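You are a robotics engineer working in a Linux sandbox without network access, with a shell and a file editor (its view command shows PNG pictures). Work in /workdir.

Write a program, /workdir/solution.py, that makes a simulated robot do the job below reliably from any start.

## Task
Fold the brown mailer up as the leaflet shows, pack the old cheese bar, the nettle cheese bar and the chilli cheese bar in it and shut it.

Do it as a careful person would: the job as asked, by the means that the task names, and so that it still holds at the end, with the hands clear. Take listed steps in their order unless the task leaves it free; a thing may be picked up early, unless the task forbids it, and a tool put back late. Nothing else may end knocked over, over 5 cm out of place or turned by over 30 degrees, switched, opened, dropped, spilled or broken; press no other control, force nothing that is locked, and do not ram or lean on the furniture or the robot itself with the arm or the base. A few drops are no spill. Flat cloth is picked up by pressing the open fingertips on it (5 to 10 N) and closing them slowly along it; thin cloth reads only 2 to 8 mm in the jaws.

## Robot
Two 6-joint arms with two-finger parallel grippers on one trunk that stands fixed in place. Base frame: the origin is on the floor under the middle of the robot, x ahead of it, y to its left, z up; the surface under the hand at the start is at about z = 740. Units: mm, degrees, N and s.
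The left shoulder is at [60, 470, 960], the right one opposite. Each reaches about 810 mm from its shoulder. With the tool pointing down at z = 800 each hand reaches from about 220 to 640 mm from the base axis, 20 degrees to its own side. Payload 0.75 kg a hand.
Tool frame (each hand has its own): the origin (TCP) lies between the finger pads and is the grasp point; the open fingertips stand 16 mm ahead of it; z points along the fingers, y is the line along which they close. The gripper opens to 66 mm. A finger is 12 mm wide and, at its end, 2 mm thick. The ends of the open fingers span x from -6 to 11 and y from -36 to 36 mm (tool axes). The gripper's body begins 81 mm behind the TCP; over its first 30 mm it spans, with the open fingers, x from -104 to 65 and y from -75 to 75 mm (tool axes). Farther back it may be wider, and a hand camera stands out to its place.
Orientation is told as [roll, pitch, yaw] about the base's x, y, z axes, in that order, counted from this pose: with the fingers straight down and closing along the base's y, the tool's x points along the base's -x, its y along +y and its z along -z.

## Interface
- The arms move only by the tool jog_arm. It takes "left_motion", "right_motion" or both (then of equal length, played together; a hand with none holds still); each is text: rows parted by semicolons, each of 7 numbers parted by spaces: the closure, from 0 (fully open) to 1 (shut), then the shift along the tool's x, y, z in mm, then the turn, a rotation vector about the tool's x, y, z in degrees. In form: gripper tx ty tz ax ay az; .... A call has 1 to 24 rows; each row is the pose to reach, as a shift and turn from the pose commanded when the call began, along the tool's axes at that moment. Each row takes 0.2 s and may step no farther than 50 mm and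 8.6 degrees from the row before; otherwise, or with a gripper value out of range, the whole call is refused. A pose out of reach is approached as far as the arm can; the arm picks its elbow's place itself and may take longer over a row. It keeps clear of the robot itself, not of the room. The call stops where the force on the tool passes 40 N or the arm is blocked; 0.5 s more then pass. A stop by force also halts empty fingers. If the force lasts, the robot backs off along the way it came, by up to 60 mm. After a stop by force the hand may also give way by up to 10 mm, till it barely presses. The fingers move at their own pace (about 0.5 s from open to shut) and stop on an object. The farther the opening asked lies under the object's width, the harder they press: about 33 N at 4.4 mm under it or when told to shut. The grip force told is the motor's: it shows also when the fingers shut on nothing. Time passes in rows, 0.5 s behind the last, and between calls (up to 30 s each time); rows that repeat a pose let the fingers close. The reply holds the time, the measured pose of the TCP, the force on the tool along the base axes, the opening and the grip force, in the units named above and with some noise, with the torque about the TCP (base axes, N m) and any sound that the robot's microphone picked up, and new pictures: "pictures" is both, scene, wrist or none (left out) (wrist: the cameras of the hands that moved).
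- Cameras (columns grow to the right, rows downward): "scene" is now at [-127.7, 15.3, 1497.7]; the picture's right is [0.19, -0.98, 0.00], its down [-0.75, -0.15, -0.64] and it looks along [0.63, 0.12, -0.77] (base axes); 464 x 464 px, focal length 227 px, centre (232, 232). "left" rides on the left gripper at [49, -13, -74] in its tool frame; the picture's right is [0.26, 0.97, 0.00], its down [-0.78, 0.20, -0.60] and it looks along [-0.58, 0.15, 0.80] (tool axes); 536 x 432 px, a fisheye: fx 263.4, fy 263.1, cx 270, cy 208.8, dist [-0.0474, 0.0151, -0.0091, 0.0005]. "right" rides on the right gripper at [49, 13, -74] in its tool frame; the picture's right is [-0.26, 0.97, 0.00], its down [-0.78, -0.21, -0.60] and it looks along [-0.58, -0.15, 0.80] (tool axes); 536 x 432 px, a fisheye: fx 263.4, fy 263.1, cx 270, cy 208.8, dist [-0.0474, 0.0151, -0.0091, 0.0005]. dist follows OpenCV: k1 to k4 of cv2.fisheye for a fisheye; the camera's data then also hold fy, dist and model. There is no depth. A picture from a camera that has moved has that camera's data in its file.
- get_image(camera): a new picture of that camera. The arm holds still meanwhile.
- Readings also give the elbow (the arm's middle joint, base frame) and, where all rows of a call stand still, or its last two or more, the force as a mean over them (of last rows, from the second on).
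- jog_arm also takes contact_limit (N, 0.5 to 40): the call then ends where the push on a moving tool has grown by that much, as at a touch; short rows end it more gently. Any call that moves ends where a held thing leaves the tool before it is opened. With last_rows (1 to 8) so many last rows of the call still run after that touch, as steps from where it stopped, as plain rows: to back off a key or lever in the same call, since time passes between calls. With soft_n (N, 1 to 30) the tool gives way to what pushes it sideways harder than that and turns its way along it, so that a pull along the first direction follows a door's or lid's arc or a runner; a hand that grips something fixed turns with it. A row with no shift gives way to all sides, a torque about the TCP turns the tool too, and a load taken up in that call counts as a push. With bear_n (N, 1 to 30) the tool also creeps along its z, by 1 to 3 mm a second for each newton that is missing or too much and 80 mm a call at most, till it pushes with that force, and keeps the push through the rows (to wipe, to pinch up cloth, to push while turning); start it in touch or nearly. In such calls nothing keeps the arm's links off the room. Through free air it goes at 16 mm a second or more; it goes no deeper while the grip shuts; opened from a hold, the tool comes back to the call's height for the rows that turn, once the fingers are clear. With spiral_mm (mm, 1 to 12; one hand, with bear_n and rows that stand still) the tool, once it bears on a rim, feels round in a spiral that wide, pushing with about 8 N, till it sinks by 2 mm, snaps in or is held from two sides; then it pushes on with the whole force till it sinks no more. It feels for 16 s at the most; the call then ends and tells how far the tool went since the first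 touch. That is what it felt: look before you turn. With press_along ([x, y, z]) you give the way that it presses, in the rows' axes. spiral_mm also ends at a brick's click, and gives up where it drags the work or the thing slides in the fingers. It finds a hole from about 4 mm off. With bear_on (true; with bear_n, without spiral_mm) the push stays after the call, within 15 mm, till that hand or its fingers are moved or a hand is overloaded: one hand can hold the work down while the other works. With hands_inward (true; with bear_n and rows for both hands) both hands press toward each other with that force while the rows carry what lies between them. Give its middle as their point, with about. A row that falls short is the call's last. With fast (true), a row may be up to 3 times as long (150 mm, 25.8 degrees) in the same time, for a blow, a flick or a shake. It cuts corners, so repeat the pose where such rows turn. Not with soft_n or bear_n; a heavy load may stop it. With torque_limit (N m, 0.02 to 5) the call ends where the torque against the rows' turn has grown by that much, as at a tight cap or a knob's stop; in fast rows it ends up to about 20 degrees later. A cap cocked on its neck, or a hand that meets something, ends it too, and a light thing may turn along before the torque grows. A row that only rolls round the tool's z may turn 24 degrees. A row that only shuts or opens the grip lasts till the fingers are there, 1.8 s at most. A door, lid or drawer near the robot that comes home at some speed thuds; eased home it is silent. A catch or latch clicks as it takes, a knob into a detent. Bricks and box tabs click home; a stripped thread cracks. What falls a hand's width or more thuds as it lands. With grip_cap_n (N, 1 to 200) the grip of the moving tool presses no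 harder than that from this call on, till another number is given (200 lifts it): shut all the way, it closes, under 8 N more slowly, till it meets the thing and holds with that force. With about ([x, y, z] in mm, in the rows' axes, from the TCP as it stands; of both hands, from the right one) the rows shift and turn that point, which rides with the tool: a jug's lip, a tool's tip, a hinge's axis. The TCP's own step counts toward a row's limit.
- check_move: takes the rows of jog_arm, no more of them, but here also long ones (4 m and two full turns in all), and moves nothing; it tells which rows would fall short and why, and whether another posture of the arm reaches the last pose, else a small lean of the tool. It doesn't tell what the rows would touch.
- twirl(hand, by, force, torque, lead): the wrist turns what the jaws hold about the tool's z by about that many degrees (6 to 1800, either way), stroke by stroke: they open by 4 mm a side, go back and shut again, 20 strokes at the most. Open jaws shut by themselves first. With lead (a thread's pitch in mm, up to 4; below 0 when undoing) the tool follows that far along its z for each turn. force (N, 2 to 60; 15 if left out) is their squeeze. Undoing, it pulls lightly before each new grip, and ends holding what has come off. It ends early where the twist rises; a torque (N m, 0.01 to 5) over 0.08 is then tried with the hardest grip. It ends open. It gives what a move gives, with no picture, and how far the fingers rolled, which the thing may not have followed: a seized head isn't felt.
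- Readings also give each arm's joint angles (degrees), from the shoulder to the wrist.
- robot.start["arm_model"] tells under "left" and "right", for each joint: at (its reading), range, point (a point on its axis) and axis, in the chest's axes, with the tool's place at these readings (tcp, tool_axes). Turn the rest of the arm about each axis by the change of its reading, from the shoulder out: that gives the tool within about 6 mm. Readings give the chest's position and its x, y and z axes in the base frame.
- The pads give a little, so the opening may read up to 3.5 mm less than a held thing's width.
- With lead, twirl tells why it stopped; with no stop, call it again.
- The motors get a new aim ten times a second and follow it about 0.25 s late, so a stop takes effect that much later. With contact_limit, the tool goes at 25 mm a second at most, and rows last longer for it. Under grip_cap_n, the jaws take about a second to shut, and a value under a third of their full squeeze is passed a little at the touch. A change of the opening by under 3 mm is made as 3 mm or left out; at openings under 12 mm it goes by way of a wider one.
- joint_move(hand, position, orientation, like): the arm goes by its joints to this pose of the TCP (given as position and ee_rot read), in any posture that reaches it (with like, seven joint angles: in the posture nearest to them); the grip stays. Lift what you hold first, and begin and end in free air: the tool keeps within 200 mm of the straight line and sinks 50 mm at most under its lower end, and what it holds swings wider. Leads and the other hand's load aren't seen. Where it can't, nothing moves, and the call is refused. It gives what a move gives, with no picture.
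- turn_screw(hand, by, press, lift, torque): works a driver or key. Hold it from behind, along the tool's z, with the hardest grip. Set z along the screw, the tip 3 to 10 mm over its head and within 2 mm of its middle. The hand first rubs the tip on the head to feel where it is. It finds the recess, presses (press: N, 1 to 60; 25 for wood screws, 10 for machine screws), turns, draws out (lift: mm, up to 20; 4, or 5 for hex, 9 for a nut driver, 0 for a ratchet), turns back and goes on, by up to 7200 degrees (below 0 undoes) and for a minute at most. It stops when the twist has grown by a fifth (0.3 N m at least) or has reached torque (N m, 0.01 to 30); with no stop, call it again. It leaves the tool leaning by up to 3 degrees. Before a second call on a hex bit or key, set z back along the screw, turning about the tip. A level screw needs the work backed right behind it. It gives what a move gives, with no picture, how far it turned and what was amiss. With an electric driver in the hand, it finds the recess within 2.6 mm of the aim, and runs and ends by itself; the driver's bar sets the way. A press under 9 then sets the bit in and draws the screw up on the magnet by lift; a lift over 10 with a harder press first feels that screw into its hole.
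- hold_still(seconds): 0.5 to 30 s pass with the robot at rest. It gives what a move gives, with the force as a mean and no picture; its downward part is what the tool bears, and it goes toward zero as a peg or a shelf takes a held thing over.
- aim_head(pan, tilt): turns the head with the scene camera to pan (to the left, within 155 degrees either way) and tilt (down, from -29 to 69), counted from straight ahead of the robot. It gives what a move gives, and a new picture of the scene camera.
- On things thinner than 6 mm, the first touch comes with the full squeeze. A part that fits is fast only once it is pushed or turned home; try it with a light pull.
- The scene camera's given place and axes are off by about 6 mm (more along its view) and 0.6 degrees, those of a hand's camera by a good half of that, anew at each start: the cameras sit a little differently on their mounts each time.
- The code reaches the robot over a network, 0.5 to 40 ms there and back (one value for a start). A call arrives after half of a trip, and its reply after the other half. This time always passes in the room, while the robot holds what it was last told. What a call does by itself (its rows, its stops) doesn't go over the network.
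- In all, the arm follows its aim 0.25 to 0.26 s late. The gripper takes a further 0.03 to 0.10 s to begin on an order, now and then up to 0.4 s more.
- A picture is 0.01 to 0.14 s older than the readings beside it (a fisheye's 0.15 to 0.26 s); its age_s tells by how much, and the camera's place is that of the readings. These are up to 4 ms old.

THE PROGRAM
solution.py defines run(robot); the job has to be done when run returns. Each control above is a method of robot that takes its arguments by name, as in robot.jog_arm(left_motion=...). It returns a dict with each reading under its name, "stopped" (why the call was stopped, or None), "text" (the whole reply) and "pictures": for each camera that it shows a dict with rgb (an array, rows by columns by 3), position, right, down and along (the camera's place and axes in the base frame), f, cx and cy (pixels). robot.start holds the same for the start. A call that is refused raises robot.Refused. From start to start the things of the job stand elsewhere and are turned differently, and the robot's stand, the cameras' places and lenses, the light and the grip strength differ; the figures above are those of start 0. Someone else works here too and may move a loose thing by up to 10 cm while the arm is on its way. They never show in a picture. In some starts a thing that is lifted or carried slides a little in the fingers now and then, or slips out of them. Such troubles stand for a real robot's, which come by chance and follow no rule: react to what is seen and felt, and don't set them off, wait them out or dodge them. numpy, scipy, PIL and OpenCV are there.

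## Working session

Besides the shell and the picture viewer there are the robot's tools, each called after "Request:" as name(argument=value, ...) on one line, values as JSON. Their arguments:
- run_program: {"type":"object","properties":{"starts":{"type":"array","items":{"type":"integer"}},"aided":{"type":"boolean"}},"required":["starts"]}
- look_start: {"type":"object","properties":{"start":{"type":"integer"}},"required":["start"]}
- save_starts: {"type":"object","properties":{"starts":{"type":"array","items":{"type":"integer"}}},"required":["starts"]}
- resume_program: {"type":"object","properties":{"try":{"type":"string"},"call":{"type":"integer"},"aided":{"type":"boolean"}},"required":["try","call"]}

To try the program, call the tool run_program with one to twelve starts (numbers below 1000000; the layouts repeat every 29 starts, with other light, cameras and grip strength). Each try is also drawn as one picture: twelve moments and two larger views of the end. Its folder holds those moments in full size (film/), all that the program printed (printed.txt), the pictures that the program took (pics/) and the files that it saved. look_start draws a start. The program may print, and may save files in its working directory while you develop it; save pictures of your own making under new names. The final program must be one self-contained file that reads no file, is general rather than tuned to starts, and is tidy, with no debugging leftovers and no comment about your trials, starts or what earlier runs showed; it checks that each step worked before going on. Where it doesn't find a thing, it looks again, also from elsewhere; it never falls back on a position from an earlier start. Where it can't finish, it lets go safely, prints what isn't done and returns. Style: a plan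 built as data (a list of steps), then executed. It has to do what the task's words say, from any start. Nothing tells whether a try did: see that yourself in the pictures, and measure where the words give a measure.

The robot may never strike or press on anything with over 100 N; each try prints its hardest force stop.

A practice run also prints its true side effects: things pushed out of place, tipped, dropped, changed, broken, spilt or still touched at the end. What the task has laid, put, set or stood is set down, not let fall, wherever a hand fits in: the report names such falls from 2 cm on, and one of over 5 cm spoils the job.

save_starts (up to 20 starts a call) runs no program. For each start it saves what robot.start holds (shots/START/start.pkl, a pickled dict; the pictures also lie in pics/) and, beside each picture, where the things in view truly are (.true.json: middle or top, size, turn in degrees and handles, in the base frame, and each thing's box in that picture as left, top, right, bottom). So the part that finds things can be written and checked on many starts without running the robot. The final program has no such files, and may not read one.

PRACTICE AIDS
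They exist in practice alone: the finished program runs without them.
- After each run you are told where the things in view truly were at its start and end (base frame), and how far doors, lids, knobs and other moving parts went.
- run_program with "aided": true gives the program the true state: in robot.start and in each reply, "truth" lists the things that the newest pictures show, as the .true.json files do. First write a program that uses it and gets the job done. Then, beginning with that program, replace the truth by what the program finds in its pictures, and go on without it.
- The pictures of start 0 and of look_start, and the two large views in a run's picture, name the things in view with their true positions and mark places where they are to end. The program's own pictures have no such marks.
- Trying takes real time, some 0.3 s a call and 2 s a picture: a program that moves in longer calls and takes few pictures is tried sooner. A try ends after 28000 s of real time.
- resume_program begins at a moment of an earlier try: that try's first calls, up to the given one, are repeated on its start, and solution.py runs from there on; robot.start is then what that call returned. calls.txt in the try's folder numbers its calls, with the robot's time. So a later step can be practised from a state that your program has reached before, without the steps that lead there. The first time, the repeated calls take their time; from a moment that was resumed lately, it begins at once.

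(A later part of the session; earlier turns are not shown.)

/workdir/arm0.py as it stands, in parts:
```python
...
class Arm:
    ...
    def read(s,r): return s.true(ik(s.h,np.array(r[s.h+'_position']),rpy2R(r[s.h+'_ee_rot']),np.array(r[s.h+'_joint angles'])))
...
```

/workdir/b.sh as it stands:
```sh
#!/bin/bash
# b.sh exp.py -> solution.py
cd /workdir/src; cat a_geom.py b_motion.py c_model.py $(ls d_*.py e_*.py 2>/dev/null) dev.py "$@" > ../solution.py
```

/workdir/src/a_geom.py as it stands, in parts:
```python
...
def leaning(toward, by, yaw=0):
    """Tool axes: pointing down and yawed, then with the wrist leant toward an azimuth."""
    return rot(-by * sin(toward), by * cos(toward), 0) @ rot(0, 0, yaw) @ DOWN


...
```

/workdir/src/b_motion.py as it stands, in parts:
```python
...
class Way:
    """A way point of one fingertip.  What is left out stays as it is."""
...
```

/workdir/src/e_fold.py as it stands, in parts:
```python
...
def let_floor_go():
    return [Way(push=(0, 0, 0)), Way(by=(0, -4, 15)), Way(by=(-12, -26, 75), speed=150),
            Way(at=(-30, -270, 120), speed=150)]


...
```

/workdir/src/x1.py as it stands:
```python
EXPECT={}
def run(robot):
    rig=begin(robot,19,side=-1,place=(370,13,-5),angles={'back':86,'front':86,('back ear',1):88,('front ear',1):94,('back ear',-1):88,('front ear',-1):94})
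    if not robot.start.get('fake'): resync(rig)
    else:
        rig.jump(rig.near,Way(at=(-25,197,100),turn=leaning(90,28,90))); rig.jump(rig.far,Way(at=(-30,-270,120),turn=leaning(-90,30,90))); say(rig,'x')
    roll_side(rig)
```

```bash
cd /workdir && python3 - <<'E'
import re
s=open('src/e_fold.py').read()
s=s.replace("""Way(at=(-30, -270, 120), speed=150)]""","""Way(at=(-30, -270, 120), turn=leaning(-110, 16, 155), speed=150)]""")
open('src/e_fold.py','w').write(s)
E
./b.sh x1.py; python3 dry.py | tail -40; cat dry.py; ls runs/036_start19 runs/036_start19/*; cat runs/036_start19/calls.txt | cut -c1-120 | sed -n 70,85p
```

```text
   x          t=5 #15  | 
   pinch      t=14 #31  | r reach398 q4[0,1] q5[35,48] q6[-132,-129]
   lifted     t=22 #40 r.fish/Rw:7 r.fish/l:9 r.rail/Rfe:12 | r reach499 q4[-17,-1] q5[38,80] q6[-127,-113]
   c          t=34 #71 r.fish/Rw:7 r.fish/l:10 r.rail/Rfe:12 | r reach498 q4[-19,104] q5[40,82] q6[-118,-59] l reach460 q4[9,11] q5[34,43] q6[-148,-144]
   c          t=36 #73  | r reach316 q4[61,96] q5[25,35] q6[-59,-16]
   c          t=37 #75  | r reach366 q4[-7,42] q5[22,33] q6[5,58]
   c          t=38 #77  | r reach408 q4[-28,-16] q5[39,51] q6[68,80]
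   c          t=39 #79  | r reach437 q4[-34,-30] q5[54,59] q6[82,85]
   c          t=40 #81  | r reach456 q4[-36,-35] q5[59,61] q6[86,87]
   dwell      t=47 #81  | 
   l          t=49 #83  | r reach439 q4[-33,-21] q5[38,55] q6[76,86]
   l          t=50 #86  | r reach381 q4[-14,40] q5[24,33] q6[11,68]
   l          t=51 #88  | r reach348 q4[50,81] q5[25,28] q6[-30,1]
   l          t=53 #90  | r reach348 q4[82,86] q5[28,28] q6[-32,-30]
   l          t=54 #92 r.d405/Rw:11 | r reach365 q4[78,83] q5[24,27] q6[-29,-22]
   s188       t=55 #95 r.d405/Rw:9 | r reach397 q4[4,71] q5[14,20] q6[-9,80]
   s208       t=56 #97  | r reach416 q4[-24,-8] q5[22,28] q6[89,101]
   s230       t=58 #99  | r reach426 q4[-25,-24] q5[29,32] q6[97,100]
   s250       t=59 #101  | r reach427 q4[-25,-25] q5[32,33] q6[95,96]
   s264       t=60 #103  | r reach436 q4[-25,-25] q5[35,38] q6[88,92]
   shut       t=61 #106  | r reach444 q4[-26,-26] q5[39,40] q6[86,87]
   open       t=63 #109  | r reach444 q4[-26,-26] q5[40,40] q6[86,86]
   off        t=66 #116  | r reach445 q4[-25,-22] q5[42,51] q6[77,86] l reach460 q4[9,18] q5[34,43] q6[-154,-147]
"""offline dry run: python3 dry.py [draw rows...]  (runs solution.py against a kinematic robot, prints clearances)"""
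import sys, pickle, numpy as np, cv2, itertools
from scipy.spatial import ConvexHull
G={}; exec(open('solution.py').read(),G); globals().update({k:v for k,v in G.items() if not k.startswith('__')})
def box(x,y,z): return np.array(list(itertools.product(x,y,z)),float)
def parts(gap):
    f=np.array([(10,0,16),(-1,0,16),(10,2.5,16),(-1,2.5,16),(19,25,-34),(19,3,-34),(-18,25,-34),(-18,3,-34),(22,28,-72),(22,4,-72),(-24,4,-75),(-24,28,-75)],float)+[0,gap/2,0]
    return {'f+':f,'f-':f*[1,-1,1],'rail':box((-25,25),(-75,75),(-81,-100)),'motor':box((-45,35),(-35,35),(-81,-140)),'d405':box((-104,-60),(-21,21),(-92,-135)),'fish':box((35,65),(-28,28),(-70,-105)),'wrist':box((-28,28),(-28,28),(-140,-220))}
def cloud(v,step=6):
    h=ConvexHull(v); P=[]
    for a,b in {tuple(sorted((s[i],s[(i+1)%3]))) for s in h.simplices for i in range(3)}: P.append(np.linspace(v[a],v[b],int(np.linalg.norm(v[a]-v[b])/step)+2))
    return np.concatenate(P),h.equations
_c={}
def solids(gap):
    g=round(gap)
    if g not in _c: _c[g]={k:cloud(v) for k,v in parts(g).items()}
    return _c[g]
PP={}
for n,p in PANELS.items():
    o=p.outline; X,Y=np.meshgrid(np.arange(o[:,0].min(),o[:,0].max(),3.),np.arange(o[:,1].min(),o[:,1].max(),3.))
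    P=[q for q in zip(X.ravel(),Y.ravel()) if cv2.pointPolygonTest(o.astype(np.float32),q,False)>=0]+[tuple(q) for a,b in zip(o,np.roll(o,1,0)) for q in np.linspace(a,b,20)]
    PP[n]=np.c_[np.array(P),np.full(len(P),1.5)]
def sd(P,eq): return (P@eq[:,:3].T+eq[:,3]).max(1).min()
BASE=cloud(box((-100,185),(-600,600),(790,833)),1e9)[1]
class Fake:
    class Refused(Exception): pass
    def __init__(s,start):
        s.start=pickle.load(open('shots/%d/start.pkl'%start,'rb')); s.t=0; s.start['fake']=True; s.q={}; s.gap={}; s.place=(0,0,0); s.angles={}; s.snaps=[]; s.worst={}; s.rig=None; s.lim={}
        for n in ('left','right'): s.q[n]=np.array(s.start[n+'_joint angles']); s.gap[n]=66.
    def reply(s):
        r={'stopped':None,'time_s':s.t,'pictures':{},'fake':True}
        for n,sd_ in (('left',1),('right',-1)):
            p,R=chain(sd_,s.q[n])[:2]; r.update({n+'_position':p.tolist(),n+'_ee_rot':Rotation.from_matrix(R@DOWN).as_euler('xyz',degrees=True).tolist(),n+'_joint angles':s.q[n].tolist(),n+'_opening':round(s.rig.hands[sd_].aim.gap,1) if s.rig else 66,n+'_wrist_force':[0,0,0],n+'_finger_force':0})
        return r
    def check(s,aims):
        pose={h:(a.tcp,a.tool,a.gap) for h,a in aims.items()}; F=folded(s.angles); B=rot(0,0,s.place[2]); o=vec(*s.place[:2],740); s.snaps.append((pose,dict(s.angles),s.place))
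        def note(k,v): s.worst[k]=min(s.worst.get(k,99),v)
        for h,(p,R,g) in pose.items():
            for k,(P,eq) in solids(g).items():
                W=P@R.T+p; nm=h.name[0]+'.'+k
                note(nm+'/table',(W[P[:,2]<8][:,2]).min()-740); note(nm+'/base',sd(W,BASE))
                for n in PANELS:
                    Q=((PP[n]@F[n][0].T+F[n][1])@B.T+o-p)@R; note(nm+'/'+(short(n) if n not in('floor',) else 'fl'),sd(Q,eq)-1.5)
                if h.side>0:
                    p2,R2,g2=pose[s.rig.hands[-1]]
                    for k2,(P2,eq2) in solids(g2).items(): note(nm+'/r.'+k2,min(sd((W-p2)@R2,eq2),sd((P2@R2.T+p2-p)@R,eq)))
    def report(s,tag):
        print('   %-10s t=%.0f #%d'%(tag,s.t,len(s.snaps)-1),' '.join('%s:%.0f'%(k,v) for k,v in sorted(s.worst.items(),key=lambda x:x[1]) if v<(2 if '.f+' in k[:4] or '.f-' in k[:4] else 12) and not (k[2]=='f' and k[3] in '+-' and v>-2.5 and '/r.' not in k))[:230],'|',' '.join('%s reach%.0f q4[%.0f,%.0f] q5[%.0f,%.0f] q6[%.0f,%.0f]'%(n[0],max(np.linalg.norm(chain(1,q)[3][4]-SHOULDER[1]) for q in Q),*[f(np.array(Q)[:,j]) for j in (4,5,6) for f in (min,max)]) for n,Q in s.lim.items())); s.worst={}; s.lim={}
    def joint_move(s,hand,position,orientation,like):
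        h=s.rig.hands[1 if hand=='left' else -1]; q0=s.q[hand]; q1=np.array(like)
        for t in np.linspace(0,1,9)[1:]:
            aims={x:x.aim for x in s.rig.hands.values()}; aims[h]=Aim(*h.true_pose(q0+(q1-q0)*t),gap=h.aim.gap); s.check(aims)
        s.t+=.8+np.abs(q1-q0).max()/60; s.q[hand]=q1; return s.reply()
    def jog_arm(s,**k):
        for n in ('left','right'):
            if n+'_motion' in k:
                rows=np.array([[float(x) for x in r.split()] for r in k[n+'_motion'].split(';')]); d=np.diff(np.vstack([np.zeros(7),rows]),axis=0)
                st=[np.linalg.norm(rotvec(rot(*a[4:]).T@rot(*b[4:]))) for a,b in zip(np.vstack([np.zeros(7),rows]),rows)]
                if np.linalg.norm(d[:,1:4],axis=1).max()>50 or max(st)>8.6: print('   REFUSED step',np.linalg.norm(d[:,1:4],axis=1).max(),max(st))
                s.q[n]=s.rig.hands[1 if n=='left' else -1].q
        s.t+=len(rows)*.2+.5; return s.reply()
    def hold_still(s,seconds): s.t+=seconds; return s.reply()
    def get_image(s,camera): return s.reply()
fake=Fake(19)
_move=Rig.move; _init=Rig.__init__
def init(self,robot): _init(self,robot); fake.rig=self
def move(self,near=(),far=(),**o):
    paths={h:self.path(h.aim,w) for h,w in ((self.near,near),(self.far,far)) if w}; n=max(map(len,paths.values()))
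    for i in range(n):
        aims={h:h.aim for h in self.hands.values()}; aims.update({h:p[min(i,len(p)-1)] for h,p in paths.items()})
        if i%2==1 or i==n-1: fake.check(aims)
    for h,p in paths.items():
        q=h.q
        for a in p:
            op=h.readings_for(a.tcp,a.tool)
            if op: q2=nearest(op,q); q=q+wrap(q2-q); fake.lim.setdefault(h.name,[]).append(q)
    _move(self,near,far,**o)
Rig.__init__=init; Rig.move=move
def say_(rig,tag,hand=None):
    fake.report(tag); fake.angles.update(G.get('EXPECT',{}).get(tag,{}))
G['say']=say_; G['FAKE']=fake
def draw(idx):
    out=[]
    for i in idx:
        pose,ang,place=fake.snaps[i]; F=folded(ang); B=rot(0,0,place[2]); o=vec(*place[:2],740); row=[]
        for V,c0 in ((np.array([[0,-1,0],[-1,0,0],[0,0,1.]]),(260,260)),(np.array([[0,-1,0],[0,0,-1],[-1,0,0.]]),(260,380)),(np.array([[1,0,0],[0,0,-1],[0,-1,0.]]),(200,380))):
            im=np.full((400,480,3),255,np.uint8); pr=lambda P:((((P-o)@V.T)[:,:2]+c0)*8).astype(np.int32)
            for n,p in PANELS.items(): cv2.polylines(im,[pr((np.c_[p.outline,np.full(len(p.outline),1.5)]@F[n][0].T+F[n][1])@B.T+o)],True,(30,100,170),1,cv2.LINE_AA,3)
            for h,(p,R,g) in pose.items():
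                for k,v in parts(g).items(): cv2.polylines(im,[cv2.convexHull(pr(v@R.T+p))],True,(200,0,0) if h.side>0 else (0,130,0),1,cv2.LINE_AA,3)
            cv2.polylines(im,[cv2.convexHull(pr(box((-100,185),(-600,600),(790,833))))],True,(180,180,180),1,8,3); cv2.putText(im,str(i),(5,15),0,.5,(0,0,0)); row.append(im)
        out.append(np.hstack(row))
    cv2.imwrite('tmp/a.png',np.vstack(out))
try: G['run'](fake)
except Trouble as e: fake.report('TROUBLE'); print(e)
if len(sys.argv)>1: draw([int(x) for x in sys.argv[1:]])
runs/036_start19/calls.txt
runs/036_start19/film.png
runs/036_start19/printed.txt
runs/036_start19/solution.py

runs/036_start19:
calls.txt
film
film.png
pics
printed.txt
solution.py

runs/036_start19/film:
00_61s.png
01_74s.png
02_88s.png
03_100s.png
04_118s.png
05_132s.png
06_160s.png
07_177s.png
08_206s.png
09_221s.png
10_248s.png
11_261s.png

runs/036_start19/pics:
086_right.json
086_right.png
086_scene.json
086_scene.png
106_left.json
106_left.png
106_scene.json
106_scene.png
123_right.json
123_right.png
70 186.4 s jog_arm
71 194.9 s hold_still
72 198.1 s jog_arm
73 199.7 s joint_move
74 205.0 s jog_arm
75 206.1 s jog_arm
76 214.6 s hold_still
77 217.8 s jog_arm
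78 220.9 s jog_arm
79 224.3 s joint_move
80 225.7 s jog_arm
81 228.0 s jog_arm
82 228.9 s jog_arm
83 233.0 s jog_arm
84 237.6 s hold_still
85 239.3 s jog_arm
```

Request:
resume_program(try="runs/036_start19", call=78, aided=true)

```text
start 19: the program ran to its end; ended at 289 s after 35 calls; force stops 0; side effects: none; picture: runs/038_start19/film.png
truly, at the start (base frame, mm): brown mailer middle [370.0, 39.0, 741.0], turned -95.0 degrees; old cheese bar middle [411.0, 369.0, 749.0], turned -141.0 degrees; brown mailer inside top [374.0, 39.0, 743.0], turned -95.0 degrees; nettle cheese bar middle [654.0, 180.0, 749.0], turned -92.0 degrees; chilli cheese bar middle [436.0, -393.0, 749.0], turned 121.0 degrees; brown mailer left inner wall middle [387.0, 236.0, 741.0], turned to 0.0 degrees (shut 90.0, open 0.0); brown mailer left wall top middle [384.0, 204.0, 741.0], turned to 0.0 degrees (shut 90.0, open 0.0); brown mailer left outer wall middle [382.0, 172.0, 741.0], turned to -0.0 degrees (shut 90.0, open 0.0); brown mailer left back ear middle [468.0, 157.0, 741.0], turned to 0.0 degrees (shut 90.0, open 0.0); brown mailer left front ear middle [294.0, 172.0, 741.0], turned to -0.0 degrees (shut 90.0, open 0.0); brown mailer right wall top middle [356.0, -126.0, 741.0], turned to 0.0 degrees (shut 90.0, open 0.0); brown mailer right inner wall middle [353.0, -158.0, 741.0], turned to 0.0 degrees (shut 90.0, open 0.0); brown mailer right outer wall middle [359.0, -93.0, 741.0], turned to -0.0 degrees (shut 90.0, open 0.0); brown mailer right front ear middle [272.0, -79.0, 741.0], turned to -0.0 degrees (shut 90.0, open 0.0); brown mailer left lid wing middle [556.0, 137.0, 741.0], turned to 0.0 degrees (shut 90.0, open 0.0); brown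 mailer right back ear middle [446.0, -94.0, 741.0], turned to 0.0 degrees (shut 90.0, open 0.0)
truly, at the end (base frame, mm): brown mailer middle [370.0, 12.0, 741.0], turned -95.0 degrees; old cheese bar middle [411.0, 369.0, 749.0], turned -141.0 degrees; brown mailer inside top [374.0, 11.0, 743.0], turned -95.0 degrees; nettle cheese bar middle [654.0, 180.0, 749.0], turned -92.0 degrees; chilli cheese bar middle [436.0, -393.0, 749.0], turned 121.0 degrees; brown mailer right inner wall middle [355.0, -166.0, 769.0], turned to 70.2 degrees (shut 90.0, open 0.0); brown mailer right wall top middle [356.0, -154.0, 742.0], turned to 0.9 degrees (shut 90.0, open 0.0); brown mailer right front ear middle [320.0, -84.0, 776.0], turned to 90.8 degrees (shut 90.0, open 0.0); brown mailer left inner wall middle [386.0, 209.0, 742.0], turned to 0.6 degrees (shut 90.0, open 0.0); brown mailer right outer wall middle [359.0, -121.0, 742.0], turned to 0.3 degrees (shut 90.0, open 0.0); brown mailer right back ear middle [409.0, -92.0, 778.0], turned to 89.5 degrees (shut 90.0, open 0.0); brown mailer left wall top middle [384.0, 177.0, 742.0], turned to 0.4 degrees (shut 90.0, open 0.0); brown mailer right lid wing middle [469.0, -111.0, 848.0], turned to 0.0 degrees (shut 90.0, open 0.0); brown mailer left outer wall middle [381.0, 144.0, 742.0], turned to 0.0 degrees (shut 90.0, open 0.0); brown mailer left front ear middle [336.0, 113.0, 776.0], turned to 93.7 degrees (shut 90.0, open 0.0); brown mailer left back ear middle [426.0, 108.0, 778.0], turned to 88.0 degrees (shut 90.0, open 0.0)
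truly, parts that move: brown mailer left inner wall turns from 90 (shut) to 0 (open) degrees: 0 at the start, 0 to 0.6 on the way, 0.6 at the end; brown mailer left wall top turns from 90 (shut) to 0 (open) degrees: 0 at the start, 0 to 0.4 on the way, 0.4 at the end; brown mailer left outer wall turns from 90 (shut) to 0 (open) degrees: -0 at the start, -0 to -0 on the way, 0 at the end; brown mailer left back ear turns from 90 (shut) to 0 (open) degrees: 0 at the start, 0 to 88 on the way, 88 at the end; brown mailer left front ear turns from 90 (shut) to 0 (open) degrees: -0 at the start, -0 to 93.7 on the way, 93.7 at the end; brown mailer right wall top turns from 90 (shut) to 0 (open) degrees: 0 at the start, -0.1 to 13.6 on the way, 0.9 at the end; brown mailer right inner wall turns from 90 (shut) to 0 (open) degrees: 0 at the start, 0 to 120.2 on the way, 70.2 at the end; brown mailer right outer wall turns from 90 (shut) to 0 (open) degrees: -0 at the start, -0.1 to 9.6 on the way, 0.3 at the end
230 pinch -5,166,3 e-1,2,-2 F-2,4,26 op60 Lfe=94 M369,12 y-5 z742 t0 Rbe=90 Rfe=94 f=73
239 lifted -5,166,3 e-1,2,-1 F-6,9,30 op58 Ri=35 b=65
255 c -12,222,19 e-0,-3,1 F6,-0,-6 op0 Lbe=88 Ri=23 Rt=4
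256 c -12,209,46 e0,-2,0 F1,2,-6 op0 Ri=31 Ro=9 Rt=10
258 c -12,202,55 e1,-0,1 F-2,5,3 op0 Ri=38 Rt=13
259 c -12,189,57 e2,1,1 F-2,7,3 op0 Ri=57 Ro=4
260 c -12,165,50 e2,-2,4 F-1,8,5 op0 Ri=94 Ro=-0 Rt=9
261 c -12,148,38 e2,-5,7 F-0,5,7 op0 Ri=119 Rt=7
269 dwell -12,148,38 e2,-5,7 F-1,3,5 op0
270 l -12,172,51 e2,1,0 F4,-7,-3 op0 Ri=92 Rt=2
272 l -12,171,54 e0,1,1 F1,0,4 op0 Ri=87 Ro=2
273 l -12,143,76 e-0,0,1 F1,-1,2 op0 Ri=70 Ro=0
274 l -12,106,84 e2,-0,3 F-4,3,3 op30
276 l -12,81,79 e1,0,2 F-5,4,2 op64
277 s188 -24,59,63 e-1,-0,3 F-3,7,2 op58
278 s208 -24,61,48 e-0,-0,3 F-3,7,3 op48
279 s230 -24,70,35 e0,-1,2 F-3,7,2 op37
280 s250 -24,81,26 e-0,-1,3 F-2,7,2 op25
282 s264 -24,90,23 e1,0,1 F-2,8,2 op16
284 shut -24,100,12 e1,1,2 F-4,9,3 op2 Rfe=91
286 open -24,100,12 e1,1,2 F-2,5,3 op24
289 off -39,220,122 e-0,-2,-1 F3,-8,-1 op24
```

```bash
cd /workdir; tail -28 runs/036_start19/printed.txt; echo; cat runs/037_start19/printed.txt; sed -n '/^def roll_side/,/^# ----/p' runs/037_start19/solution.py
```

```text
186 over r [46. 64. 35.] err [4. 0. 2.] F [-4.  6.  4.] op 0.0 | M369,13 y-5 z741 t0 Lbe=88 Lfe=94 Rbe=150 Rfe=-8 b=65 f=77
198 off r [ 32. 198. 115.] err [-1. -0.  0.] F [ 7. -4. -4.] op 0.0 | M369,13 y-5 z741 t0 Lbe=88 Lfe=94 Rbe=90 b=65 f=77
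206 over r [-44.  68.  34.] err [-5. -1.  1.] F [-4.  6.  3.] op 0.0 | M369,13 y-5 z741 t0 Lbe=88 Lfe=94 Rbe=90 Rfe=158 b=65 f=73
218 off r [-31. 196. 112.] err [-0. -0. -1.] F [ 5. -5. -4.] op 0.0 | M369,13 y-5 z741 t0 Lbe=88 Lfe=94 Rbe=90 Rfe=94 b=65 f=73
221 end r [-31. 196. 112.] err [-1.  1. -1.] F [ 4. -3. -4.] op 0.0 | M370,13 y-5 z741 t0 Lbe=88 Lfe=94 Rbe=90 Rfe=94
229 pinch r [ -5. 166.   3.] err [-2.  2. -2.] F [-4.  4. 26.] op 60.2 | M369,12 y-5 z742 t0 Lfe=94 Rbe=90 Rfe=94 f=73
238 lifted r [ -5. 166.   3.] err [-2.  1. -1.] F [-6.  9. 30.] op 58.3 | M369,12 y-5 z742 t0 Rbe=90 Rfe=95 Ri=36 b=65 f=73
248 held l [ -8. -38.   3.] err [-0. -1. -1.] F [-3. -5. 27.] op 0.0 | M370,13 y-5 z741 t0 Lbe=88 Lfe=94 Rfe=94 Ri=15 b=65 f=73
251 h63 r [-14. 183.  76.] err [ 1. -1.  1.] F [ 1.  1. -5.] op 0.0 | M370,13 y-5 z741 t0 Lbe=88 Lfe=94 Rbe=90 Rfe=94 Ri=32 Ro=28 Rt=11 b=65 f=73
254 h140 r [-24. 100.  90.] err [ 1. -1.  3.] F [-4.  6.  3.] op 0.0 | M370,13 y-5 z741 t0 Lbe=88 Lfe=94 Rbe=90 Rfe=94 Ri=26 Ro=84 Rt=7 b=65 f=73
257 straddle r [-24.  59.  61.] err [ 5. -0.  4.] F [-4.  5.  6.] op 63.1 | M370,13 y-5 z741 t0 Lbe=88 Lfe=94 Rbe=122 Rfe=139 Ri=37 Ro=101 Rt=42 b=64 f=71
260 nearly r [-24.  90.  24.] err [  5. -28.  35.] F [-6. 11. 29.] op 33.1 | M370,13 y-5 z741 t0 Lbe=88 Lfe=94 Rbe=120 Rfe=138 Ri=68 Ro=102 Rt=26 b=65 f=70
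Traceback (most recent call last):
  File "solution.py", line 668, in run
    roll_side(rig)
    ~~~~~~~~~^^^^^
  File "solution.py", line 612, in roll_side
    rig.move([Way(at=(x, 99.9, 12), turn=turn(0, 90), finger=0, gap=20, speed=30), Way(gap=9, grip=0, time=0.6), Way()])
    ~~~~~~~~^^^^^^^^^^^^^^^^^^^^^^^^^^^^^^^^^^^^^^^^^^^^^^^^^^^^^^^^^^^^^^^^^^^^^^^^^^^^^^^^^^^^^^^^^^^^^^^^^^^^^^^^^^^^
  File "solution.py", line 294, in move
    raise Trouble(self.reply['stopped'])
<run_path>.Trouble: stopped in row 3 (right hand): the force on the tool passed its limit at 40 N (the readings are from after the stop); the commanded pose is now the measured one

230 pinch r [ -5. 166.   3.] err [-1.  2. -2.] F [-3.  5. 26.] op 59.7 | M369,12 y-5 z742 t0 Lfe=94 Rbe=90 Rfe=94 f=73
239 lifted r [ -5. 166.   3.] err [-1.  2. -1.] F [-6.  9. 30.] op 57.9 | M369,12 y-5 z742 t0 Rbe=90 Rfe=94 Ri=36 b=64 f=73
253 held l [ -8. -38.   3.] err [-0. -1. -2.] F [-2. -3. 28.] op 0.0 | M369,12 y-5 z741 t0 Lbe=88 Lfe=94 Rfe=94 Ri=15 b=64 f=73
256 h63 r [-14. 179.  75.] err [ 0. -2.  1.] F [ 0.  3. -0.] op 0.0 | M369,12 y-5 z741 t0 Lbe=88 Lfe=94 Rbe=90 Rfe=94 Ri=33 Ro=30 Rt=12 b=64 f=73
258 h r [-14. 140.  98.] err [ 2. -1.  2.] F [-4.  4.  4.] op 30.1 | M369,12 y-5 z741 t0 Lbe=88 Lfe=94 Rbe=90 Rfe=94 Ri=30 Ro=56 Rt=10 b=64 f=73
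259 h r [-14. 107. 103.] err [ 1. -1.  2.] F [-4.  4.  4.] op 63.9 | M369,12 y-5 z741 t0 Lbe=88 Lfe=94 Rbe=90 Rfe=94 Ri=28 Ro=75 Rt=9 b=64 f=73
260 s138 r [-24.  81.  98.] err [4. 1. 3.] F [-3.  4.  5.] op 64.0 | M369,12 y-5 z741 t0 Lbe=88 Lfe=94 Rbe=91 Rfe=94 Ri=26 Ro=90 Rt=8 b=64 f=73
262 s164 r [-24.  61.  80.] err [ 4. -0.  2.] F [ 0.  2. -3.] op 63.9 | M369,12 y-5 z741 t0 Lbe=88 Lfe=94 Rbe=109 Rfe=126 Ri=38 Ro=98 Rt=17 b=64 f=73
264 s185 r [-24.  57.  64.] err [ 4. -0.  4.] F [-3.  6.  4.] op 57.2 | M369,12 y-5 z741 t0 Lbe=88 Lfe=94 Rbe=110 Rfe=121 Ri=49 Ro=98 Rt=29 b=64 f=72
265 s206 r [-24.  60.  48.] err [ 2. -2.  8.] F [-3.  7.  6.] op 49.9 | M369,12 y-5 z741 t0 Lbe=88 Lfe=94 Rbe=109 Rfe=117 Ri=69 Ro=97 Rt=30 b=65 f=72
266 s226 r [-24.  67.  36.] err [ 2. -9. 18.] F [-9. 16. 24.] op 44.8 | M369,12 y-5 z741 t0 Lbe=88 Lfe=94 Rbe=108 Rfe=118 Ri=85 Ro=98 Rt=18 b=65 f=71
268 s244 r [-24.  77.  28.] err [  2. -18.  25.] F [-7.  7. 34.] op 43.5 | M369,12 y-5 z741 t0 Lbe=88 Lfe=94 Rbe=108 Rfe=116 Ri=90 Ro=98 Rt=14 b=65 f=71
269 s262 r [-24.  89.  24.] err [  2. -28.  30.] F [-8. 11. 29.] op 40.1 | M369,12 y-5 z741 t0 Lbe=88 Lfe=94 Rbe=106 Rfe=111 Ri=97 Ro=97 Rt=9 b=65 f=70
Traceback (most recent call last):
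  File "solution.py", line 661, in run
    roll_side(rig)
    ~~~~~~~~~^^^^^
  File "solution.py", line 611, in roll_side
    rig.move([Way(at=(x, 99.9, 12), turn=turn(0), finger=0, gap=20, speed=30), Way(gap=9, grip=0, time=0.6), Way()])
    ~~~~~~~~^^^^^^^^^^^^^^^^^^^^^^^^^^^^^^^^^^^^^^^^^^^^^^^^^^^^^^^^^^^^^^^^^^^^^^^^^^^^^^^^^^^^^^^^^^^^^^^^^^^^^^^^
  File "solution.py", line 294, in move
    raise Trouble(self.reply['stopped'])
<run_path>.Trouble: stopped in row 3 (right hand): the force on the tool passed its limit at 40 N (the readings are from after the stop); the commanded pose is now the measured one
def roll_side(rig):
    x = -24

    def turn(lean):
        skew, back = np.interp(lean, (2, 10, 25, 55), (0, 8, 20, 8)), np.interp(lean, (18, 34), (18, 0))
        return leaning(90, lean) @ rot(0, 0, -skew) @ rot(0, -back, 0)

    def hook(angles, overlap, force, gap=0):
        total = sum(angles)
        lean = np.interp(total, (50, 120), (48, 62))
        slope = max(total, 117 - lean)
        edge = on(('inner', 1), side_angles(*angles), x + 10, 227.6, 0)
        return Way(at=edge - overlap * vec(0, cos(slope), sin(slope)) + 2 * vec(0, sin(slope), -cos(slope)),
                   turn=turn(lean), finger=-1, gap=gap, push=(0, -force, 0), speed=50)

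    def straddle(angles, inner, outer):
        inside = on(('inner', 1), side_angles(*angles), x, INNER_Y + inner, -1)
        span = on(('outer', 1), side_angles(*angles), x, TOP_Y - outer, -1) - inside
        axes = turn(np.degrees(np.arctan2(-span[2], span[1])))
        return Way(at=inside, turn=axes, finger=-1, gap=min(OPEN, (span @ span) / (span @ axes[:, 1])), push=(0, 0, 0),
                   speed=40, time=0.6)

    pinch_up(rig, (-5, INNER_Y), 90, 180, 58.5, 32)
    rig.move([Way(by=(0, 90, 70), speed=150)])
    start = hook((0, 0, 11), 9, 0)
    curl = [hook((6, 1, 15), 10, 4), hook((16, 5, 24), 12, 4), hook((28, 11, 32), 13, 2)]
    curl2 = [hook((50, 16, 33), 13, 1, 30), hook((66, 21, 34), 13, 1, 64)]
    rig.jump(rig.near, Way(at=start.at + (0, 40, 70), turn=start.turn, finger=0), curl + curl2)
    rig.move([Way(at=start.at + (0, 14, 20), finger=-1, gap=0), Way(at=(*start.at[:2] + (0, 10), 3.5), speed=40)], hold_floor(rig))
    say(rig, 'held', rig.far)
    rig.move([Way(at=(*start.at[:2], 3.5), speed=25)] + curl)
    say(rig, 'h63')
    for way in curl2:
        rig.move([way]); say(rig, 'h')
    for args in (((80, 22, 36), 44, 16), ((88, 34, 42), 43, 18), ((89, 48, 48), 42, 20), ((90, 58, 58), 41, 26), ((90, 68, 68), 40, 33),
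                 ((90, 77, 77), 39, 38), ((90, 86, 86), 38, 38)):
        rig.move([straddle(*args)]); say(rig, 's%d' % sum(args[0]))
    rig.move([Way(at=(x, 99.9, 12), turn=turn(0), finger=0, gap=20, speed=30), Way(gap=9, grip=0, time=0.6), Way()])
    say(rig, 'shut')
    rig.move([Way(gap=24, time=0.6), Way(time=0.4)])
    say(rig, 'open')
    rig.move([Way(by=(-15, 0, 80)), Way(by=(0, 120, 30), speed=150)], let_floor_go(), pictures='both')
    say(rig, 'off')
# ---- development aids
```

```bash
cd /workdir && for r in 025 035 036; do echo "--- $r"; sed -n '/^def run(robot)/,$p' runs/${r}_start19/solution.py; done; cat src/x2.py; cat clr.py; head -30 runs/035_start19/printed.txt | cut -c1-170
```

```text
--- 025
def run(robot):
    rig=begin(robot,19,place=(299,69,8))
    if not robot.start.get('fake'): resync(rig)
    rig.jump(rig.far,Way(at=(40,-260,130),turn=leaning(-90,20),finger=0))
    raise_back(rig,vec(380,10,0))
--- 035
def run(robot):
    rig=begin(robot,19,place=(369,12,-5),angles={'back':80})
    if not robot.start.get('fake'): resync(rig)
    else:
        rig.jump(rig.near,Way(at=(72,212,117),turn=ear_grip(80,0,40))); rig.jump(rig.far,Way(at=(-20,-280,130),turn=leaning(-90,30,90))); say(rig,'x')
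    raise_front(rig)
    if robot.start.get('fake'): FAKE.angles['front']=85; a=FAKE.angles
    else: p,a=truth_state(rig.reply); rig.use(p[:3],1)
    rig.move(far=hold_floor(rig,-13,0))
    fold_ear(rig,'back',a.get('back',77)); fold_ear(rig,'front',a.get('front',83))
    rig.move(far=let_floor_go(),pictures='both'); say(rig,'end')
--- 036
def run(robot):
    rig=begin(robot,19,place=(369,13,-5),angles={'back':68,'front':77,('back ear',1):88,('front ear',1):94})
    if not robot.start.get('fake'): resync(rig)
    else:
        rig.jump(rig.near,Way(at=(-25,197,100),turn=leaning(90,28,90))); rig.jump(rig.far,Way(at=(-30,-270,120),turn=leaning(-90,30,90))); say(rig,'x')
    rig.use((369,13,-5),-1)
    rig.move(far=hold_floor(rig))
    fold_ear(rig,'back',68); fold_ear(rig,'front',77)
    rig.move(far=let_floor_go(),pictures='both'); say(rig,'end')
    if robot.start.get('fake'): FAKE.angles.update({('back ear',-1):88,('front ear',-1):94})
    else: p,a=truth_state(rig.reply); rig.use(p[:3],-1)
    roll_side(rig)
def run(robot):
    rig=begin(robot,19)
    def st(k):
        tcp,tool=rig.near.true_pose(rig.near.joints(rig.reply)); y=rig.axes.T@tool[:,1]; p,a=truth_state(rig.reply)
        return '(%.1f f%.1f op%.1f %.0fN)'%(np.degrees(np.arcsin(y[2])),a.get(k,-9),rig.opening(rig.near),rig.reply[rig.near.name+'_finger_force'])
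    ready(rig,rig.far,leaning(0,0,0))
    for i,(side,k,crease,toward,yaw,length,cap,F) in enumerate(((1,'front',(-59,40),180,90,60,15,27),(1,('inner',1),(0,INNER_Y),90,0,58.5,15,27),(-1,('inner',-1),(0,INNER_Y),90,0,58.5,11,22))):
        p,a=truth_state(rig.reply); rig.use(p[:3],side); tl=2
        outward = vec(cos(toward), sin(toward), 0)
        finger = -1 if cos(yaw + 90 - toward) > 0 else 1
        spot = vec(*crease, CARD) - 4 * outward
        ready(rig, rig.near, leaning(toward, 2, yaw), [Way(at=spot, turn=leaning(toward, -34, yaw), finger=finger)])
        rig.move([Way(at=spot + (0, 0, 55), turn=leaning(toward, tl, yaw),finger=finger, gap=OPEN, speed=150), Way(at=spot + (0, 0, 7), speed=120),
                  Way(at=spot, speed=20), Way(push=(0, 0, -F), time=0.4)],grip_cap_n=200)
        rig.move([Way(gap=length+2, grip=0), Way(time=0.2)], grip_cap_n=cap); o=[st(k)]
        for top in (8,16,24,34):
            rig.move([Way(turn=leaning(toward, -top, yaw),time=.6)]); o.append(st(k))
            if rig.opening(rig.near)<53: break
        print(k,cap,F,*o)
        rig.move([Way(gap=OPEN, time=0.4), Way(time=0.2), Way(push=(0, 0, 0)), Way(by=(0, 0, 25)),Way(by=(0,50,70))], grip_cap_n=200,pictures='both')
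        print(truth(rig.reply))
import re
src=open('dry.py').read(); exec(src[:src.index('class Fake')])
def pts(states,skip=('floor',)):
    out=[]
    for a in states:
        F=folded(a)
        for n in PANELS:
            P=PP[n][::2]@F[n][0].T+F[n][1]
            if n not in skip and P[:,2].max()>6: out.append(P)
    return np.concatenate(out)
def pose(at,turn,finger=0,gap=0): return (vec(*at)-turn@fingertip(finger,gap),turn,gap)
def clear(ps,P,detail=False):
    p,R,g=ps; Q=(P-p)@R; Q=Q[(np.abs(Q[:,:2]).max(1)<140)]
    d={k:sd(Q,eq)-1.5 for k,(_,eq) in solids(g).items()} if len(Q) else {'x':99}
    d.update({k+'/table':(W@R.T+p)[:,2].min()-3 for k,(W,_) in solids(g).items() if k[:2] not in('f+','f-')})
    return {k:round(v) for k,v in d.items() if v<15} if detail else min(d.values())
def hh(a,b):
    A=np.concatenate([P[::3] for P,_ in solids(a[2]).values()])@a[1].T+a[0]; B=np.concatenate([P[::3] for P,_ in solids(b[2]).values()])@b[1].T+b[0]
    return min(min(sd((A-b[0])@b[1],eq) for _,eq in solids(b[2]).values()),min(sd((B-a[0])@a[1],eq) for _,eq in solids(a[2]).values()))
def search(f,x0,sig,n=600,seed=0):
    rng=np.random.default_rng(seed); x=np.array(x0,float); b=f(x)
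    for i in range(n):
        y=x+rng.normal(size=len(x))*np.array(sig)*rng.choice([1,.3,.1]); v=f(y)
        if v>b: x,b=y,v
    return x.round(),round(b,1)
PLACES=[(370,-15,-7),(370,15,7),(398,-15,7),(398,15,-7),(370,-15,7),(398,-15,-7)]
def kin_(poses,side=1,places=PLACES,flip=0):
    """poses in the blank frame -> (min q5, min room, max reach, base clearance)"""
    q5=[];rm=[];re=[];bs=[]
    for pl in places:
        B=rot(0,0,pl[2]); o=vec(*pl[:2],740); prev=None
        for p,R,g in poses:
            op=postures(side,o+B@p,B@R)
            if not op: return -99,-99,999,-99
            q=op[flip] if prev is None else prev+wrap(op[flip]-prev); prev=q
            q5.append(abs(q[5])); rm.append(room(q)); re.append(np.linalg.norm(o+B@(p-HAND*R[:,2])-SHOULDER[side]))
            bs.append(sd(np.concatenate(list(parts(g).values()))@(B@R).T+o+B@p,BASE))
    return min(q5),min(rm),max(re),min(bs)
def pts2(a,skip=()):
    F=folded(a); return np.concatenate([PP[n][::2]@F[n][0].T+F[n][1] for n in PANELS if n not in skip and n!='floor' and (PP[n][::40]@F[n][0].T+F[n][1])[:,2].max()>6])
80 pinch l [-56.  35.   3.] err [-3.  2. -2.] F [-5.  6. 26.] op 58.9 | M368,13 y-5 z742 t0 Lbe=3 b=77 f=2
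88 lifted l [-56.  35.   3.] err [-3.  2. -1.] F [-8. 10. 29.] op 57.8 | M368,13 y-5 z741 t0 Lbe=3 b=77 f=31
97 held r [ 28. -36.   3.] err [1. 1. 0.] F [-0.  0. 25.] op 0.0 | M369,12 y-5 z741 t0 b=77 f=13
100 w60 l [-88.  32.  44.] err [ 3.  1. -2.] F [ 2. -7. -6.] op 66.0 | M369,12 y-5 z741 t0 b=77 f=62
102 over l [-19.  35.  30.] err [-2. -1.  3.] F [-12.   7.  12.] op 45.6 | M369,12 y-5 z741 t0 Lbe=3 Lfe=-11 Rfe=-11 b=77 f=141
112 dwell l [-19.  35.  30.] err [-0. -1.  2.] F [-7.  4.  8.] op 45.8 | M369,12 y-5 z741 t0 Lbe=3 Lfe=-20 Rfe=-20 b=77 f=144
114 back l [-75.  35.  49.] err [ 0. -0.  0.] F [ 6. -6. -5.] op 60.9 | M369,12 y-5 z741 t0 Lbe=3 Lfe=-8 Rfe=-8 b=77 f=85
118 off l [-85. 175. 139.] err [-2. -1.  2.] F [ 5. -3. -2.] op 60.9 | M369,12 y-5 z741 t0 Lbe=3 Lfe=-8 Rfe=-8
132 over l [41. 67. 25.] err [2. 1. 3.] F [-4.  4.  4.] op 0.0 | M369,12 y-5 z741 t0 Lbe=147 Lfe=-8 Rfe=-8 b=68 f=85
144 off l [ 28. 197. 103.] err [-1. -2. -1.] F [ 6. -1. -5.] op 0.0 | M369,12 y-5 z741 t0 Lbe=88 Lfe=-8 Rfe=-8 b=67 f=85
152 over l [-39.  67.  23.] err [-5. -2.  0.] F [-6.  5.  3.] op 0.0 | M369,12 y-5 z741 t0 Lbe=88 Lfe=158 Rfe=-8 b=67 f=77
163 off l [-25. 197. 100.] err [-1. -0.  1.] F [ 7. -3. -4.] op 0.0 | M369,12 y-5 z741 t0 Lbe=88 Lfe=94 Rfe=-8 b=67 f=77
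167 end l [-25. 197. 100.] err [-2.  0.  1.] F [ 6. -2. -3.] op 0.0 | M369,13 y-5 z741 t0 Lbe=88 Lfe=94 Rfe=-8
```

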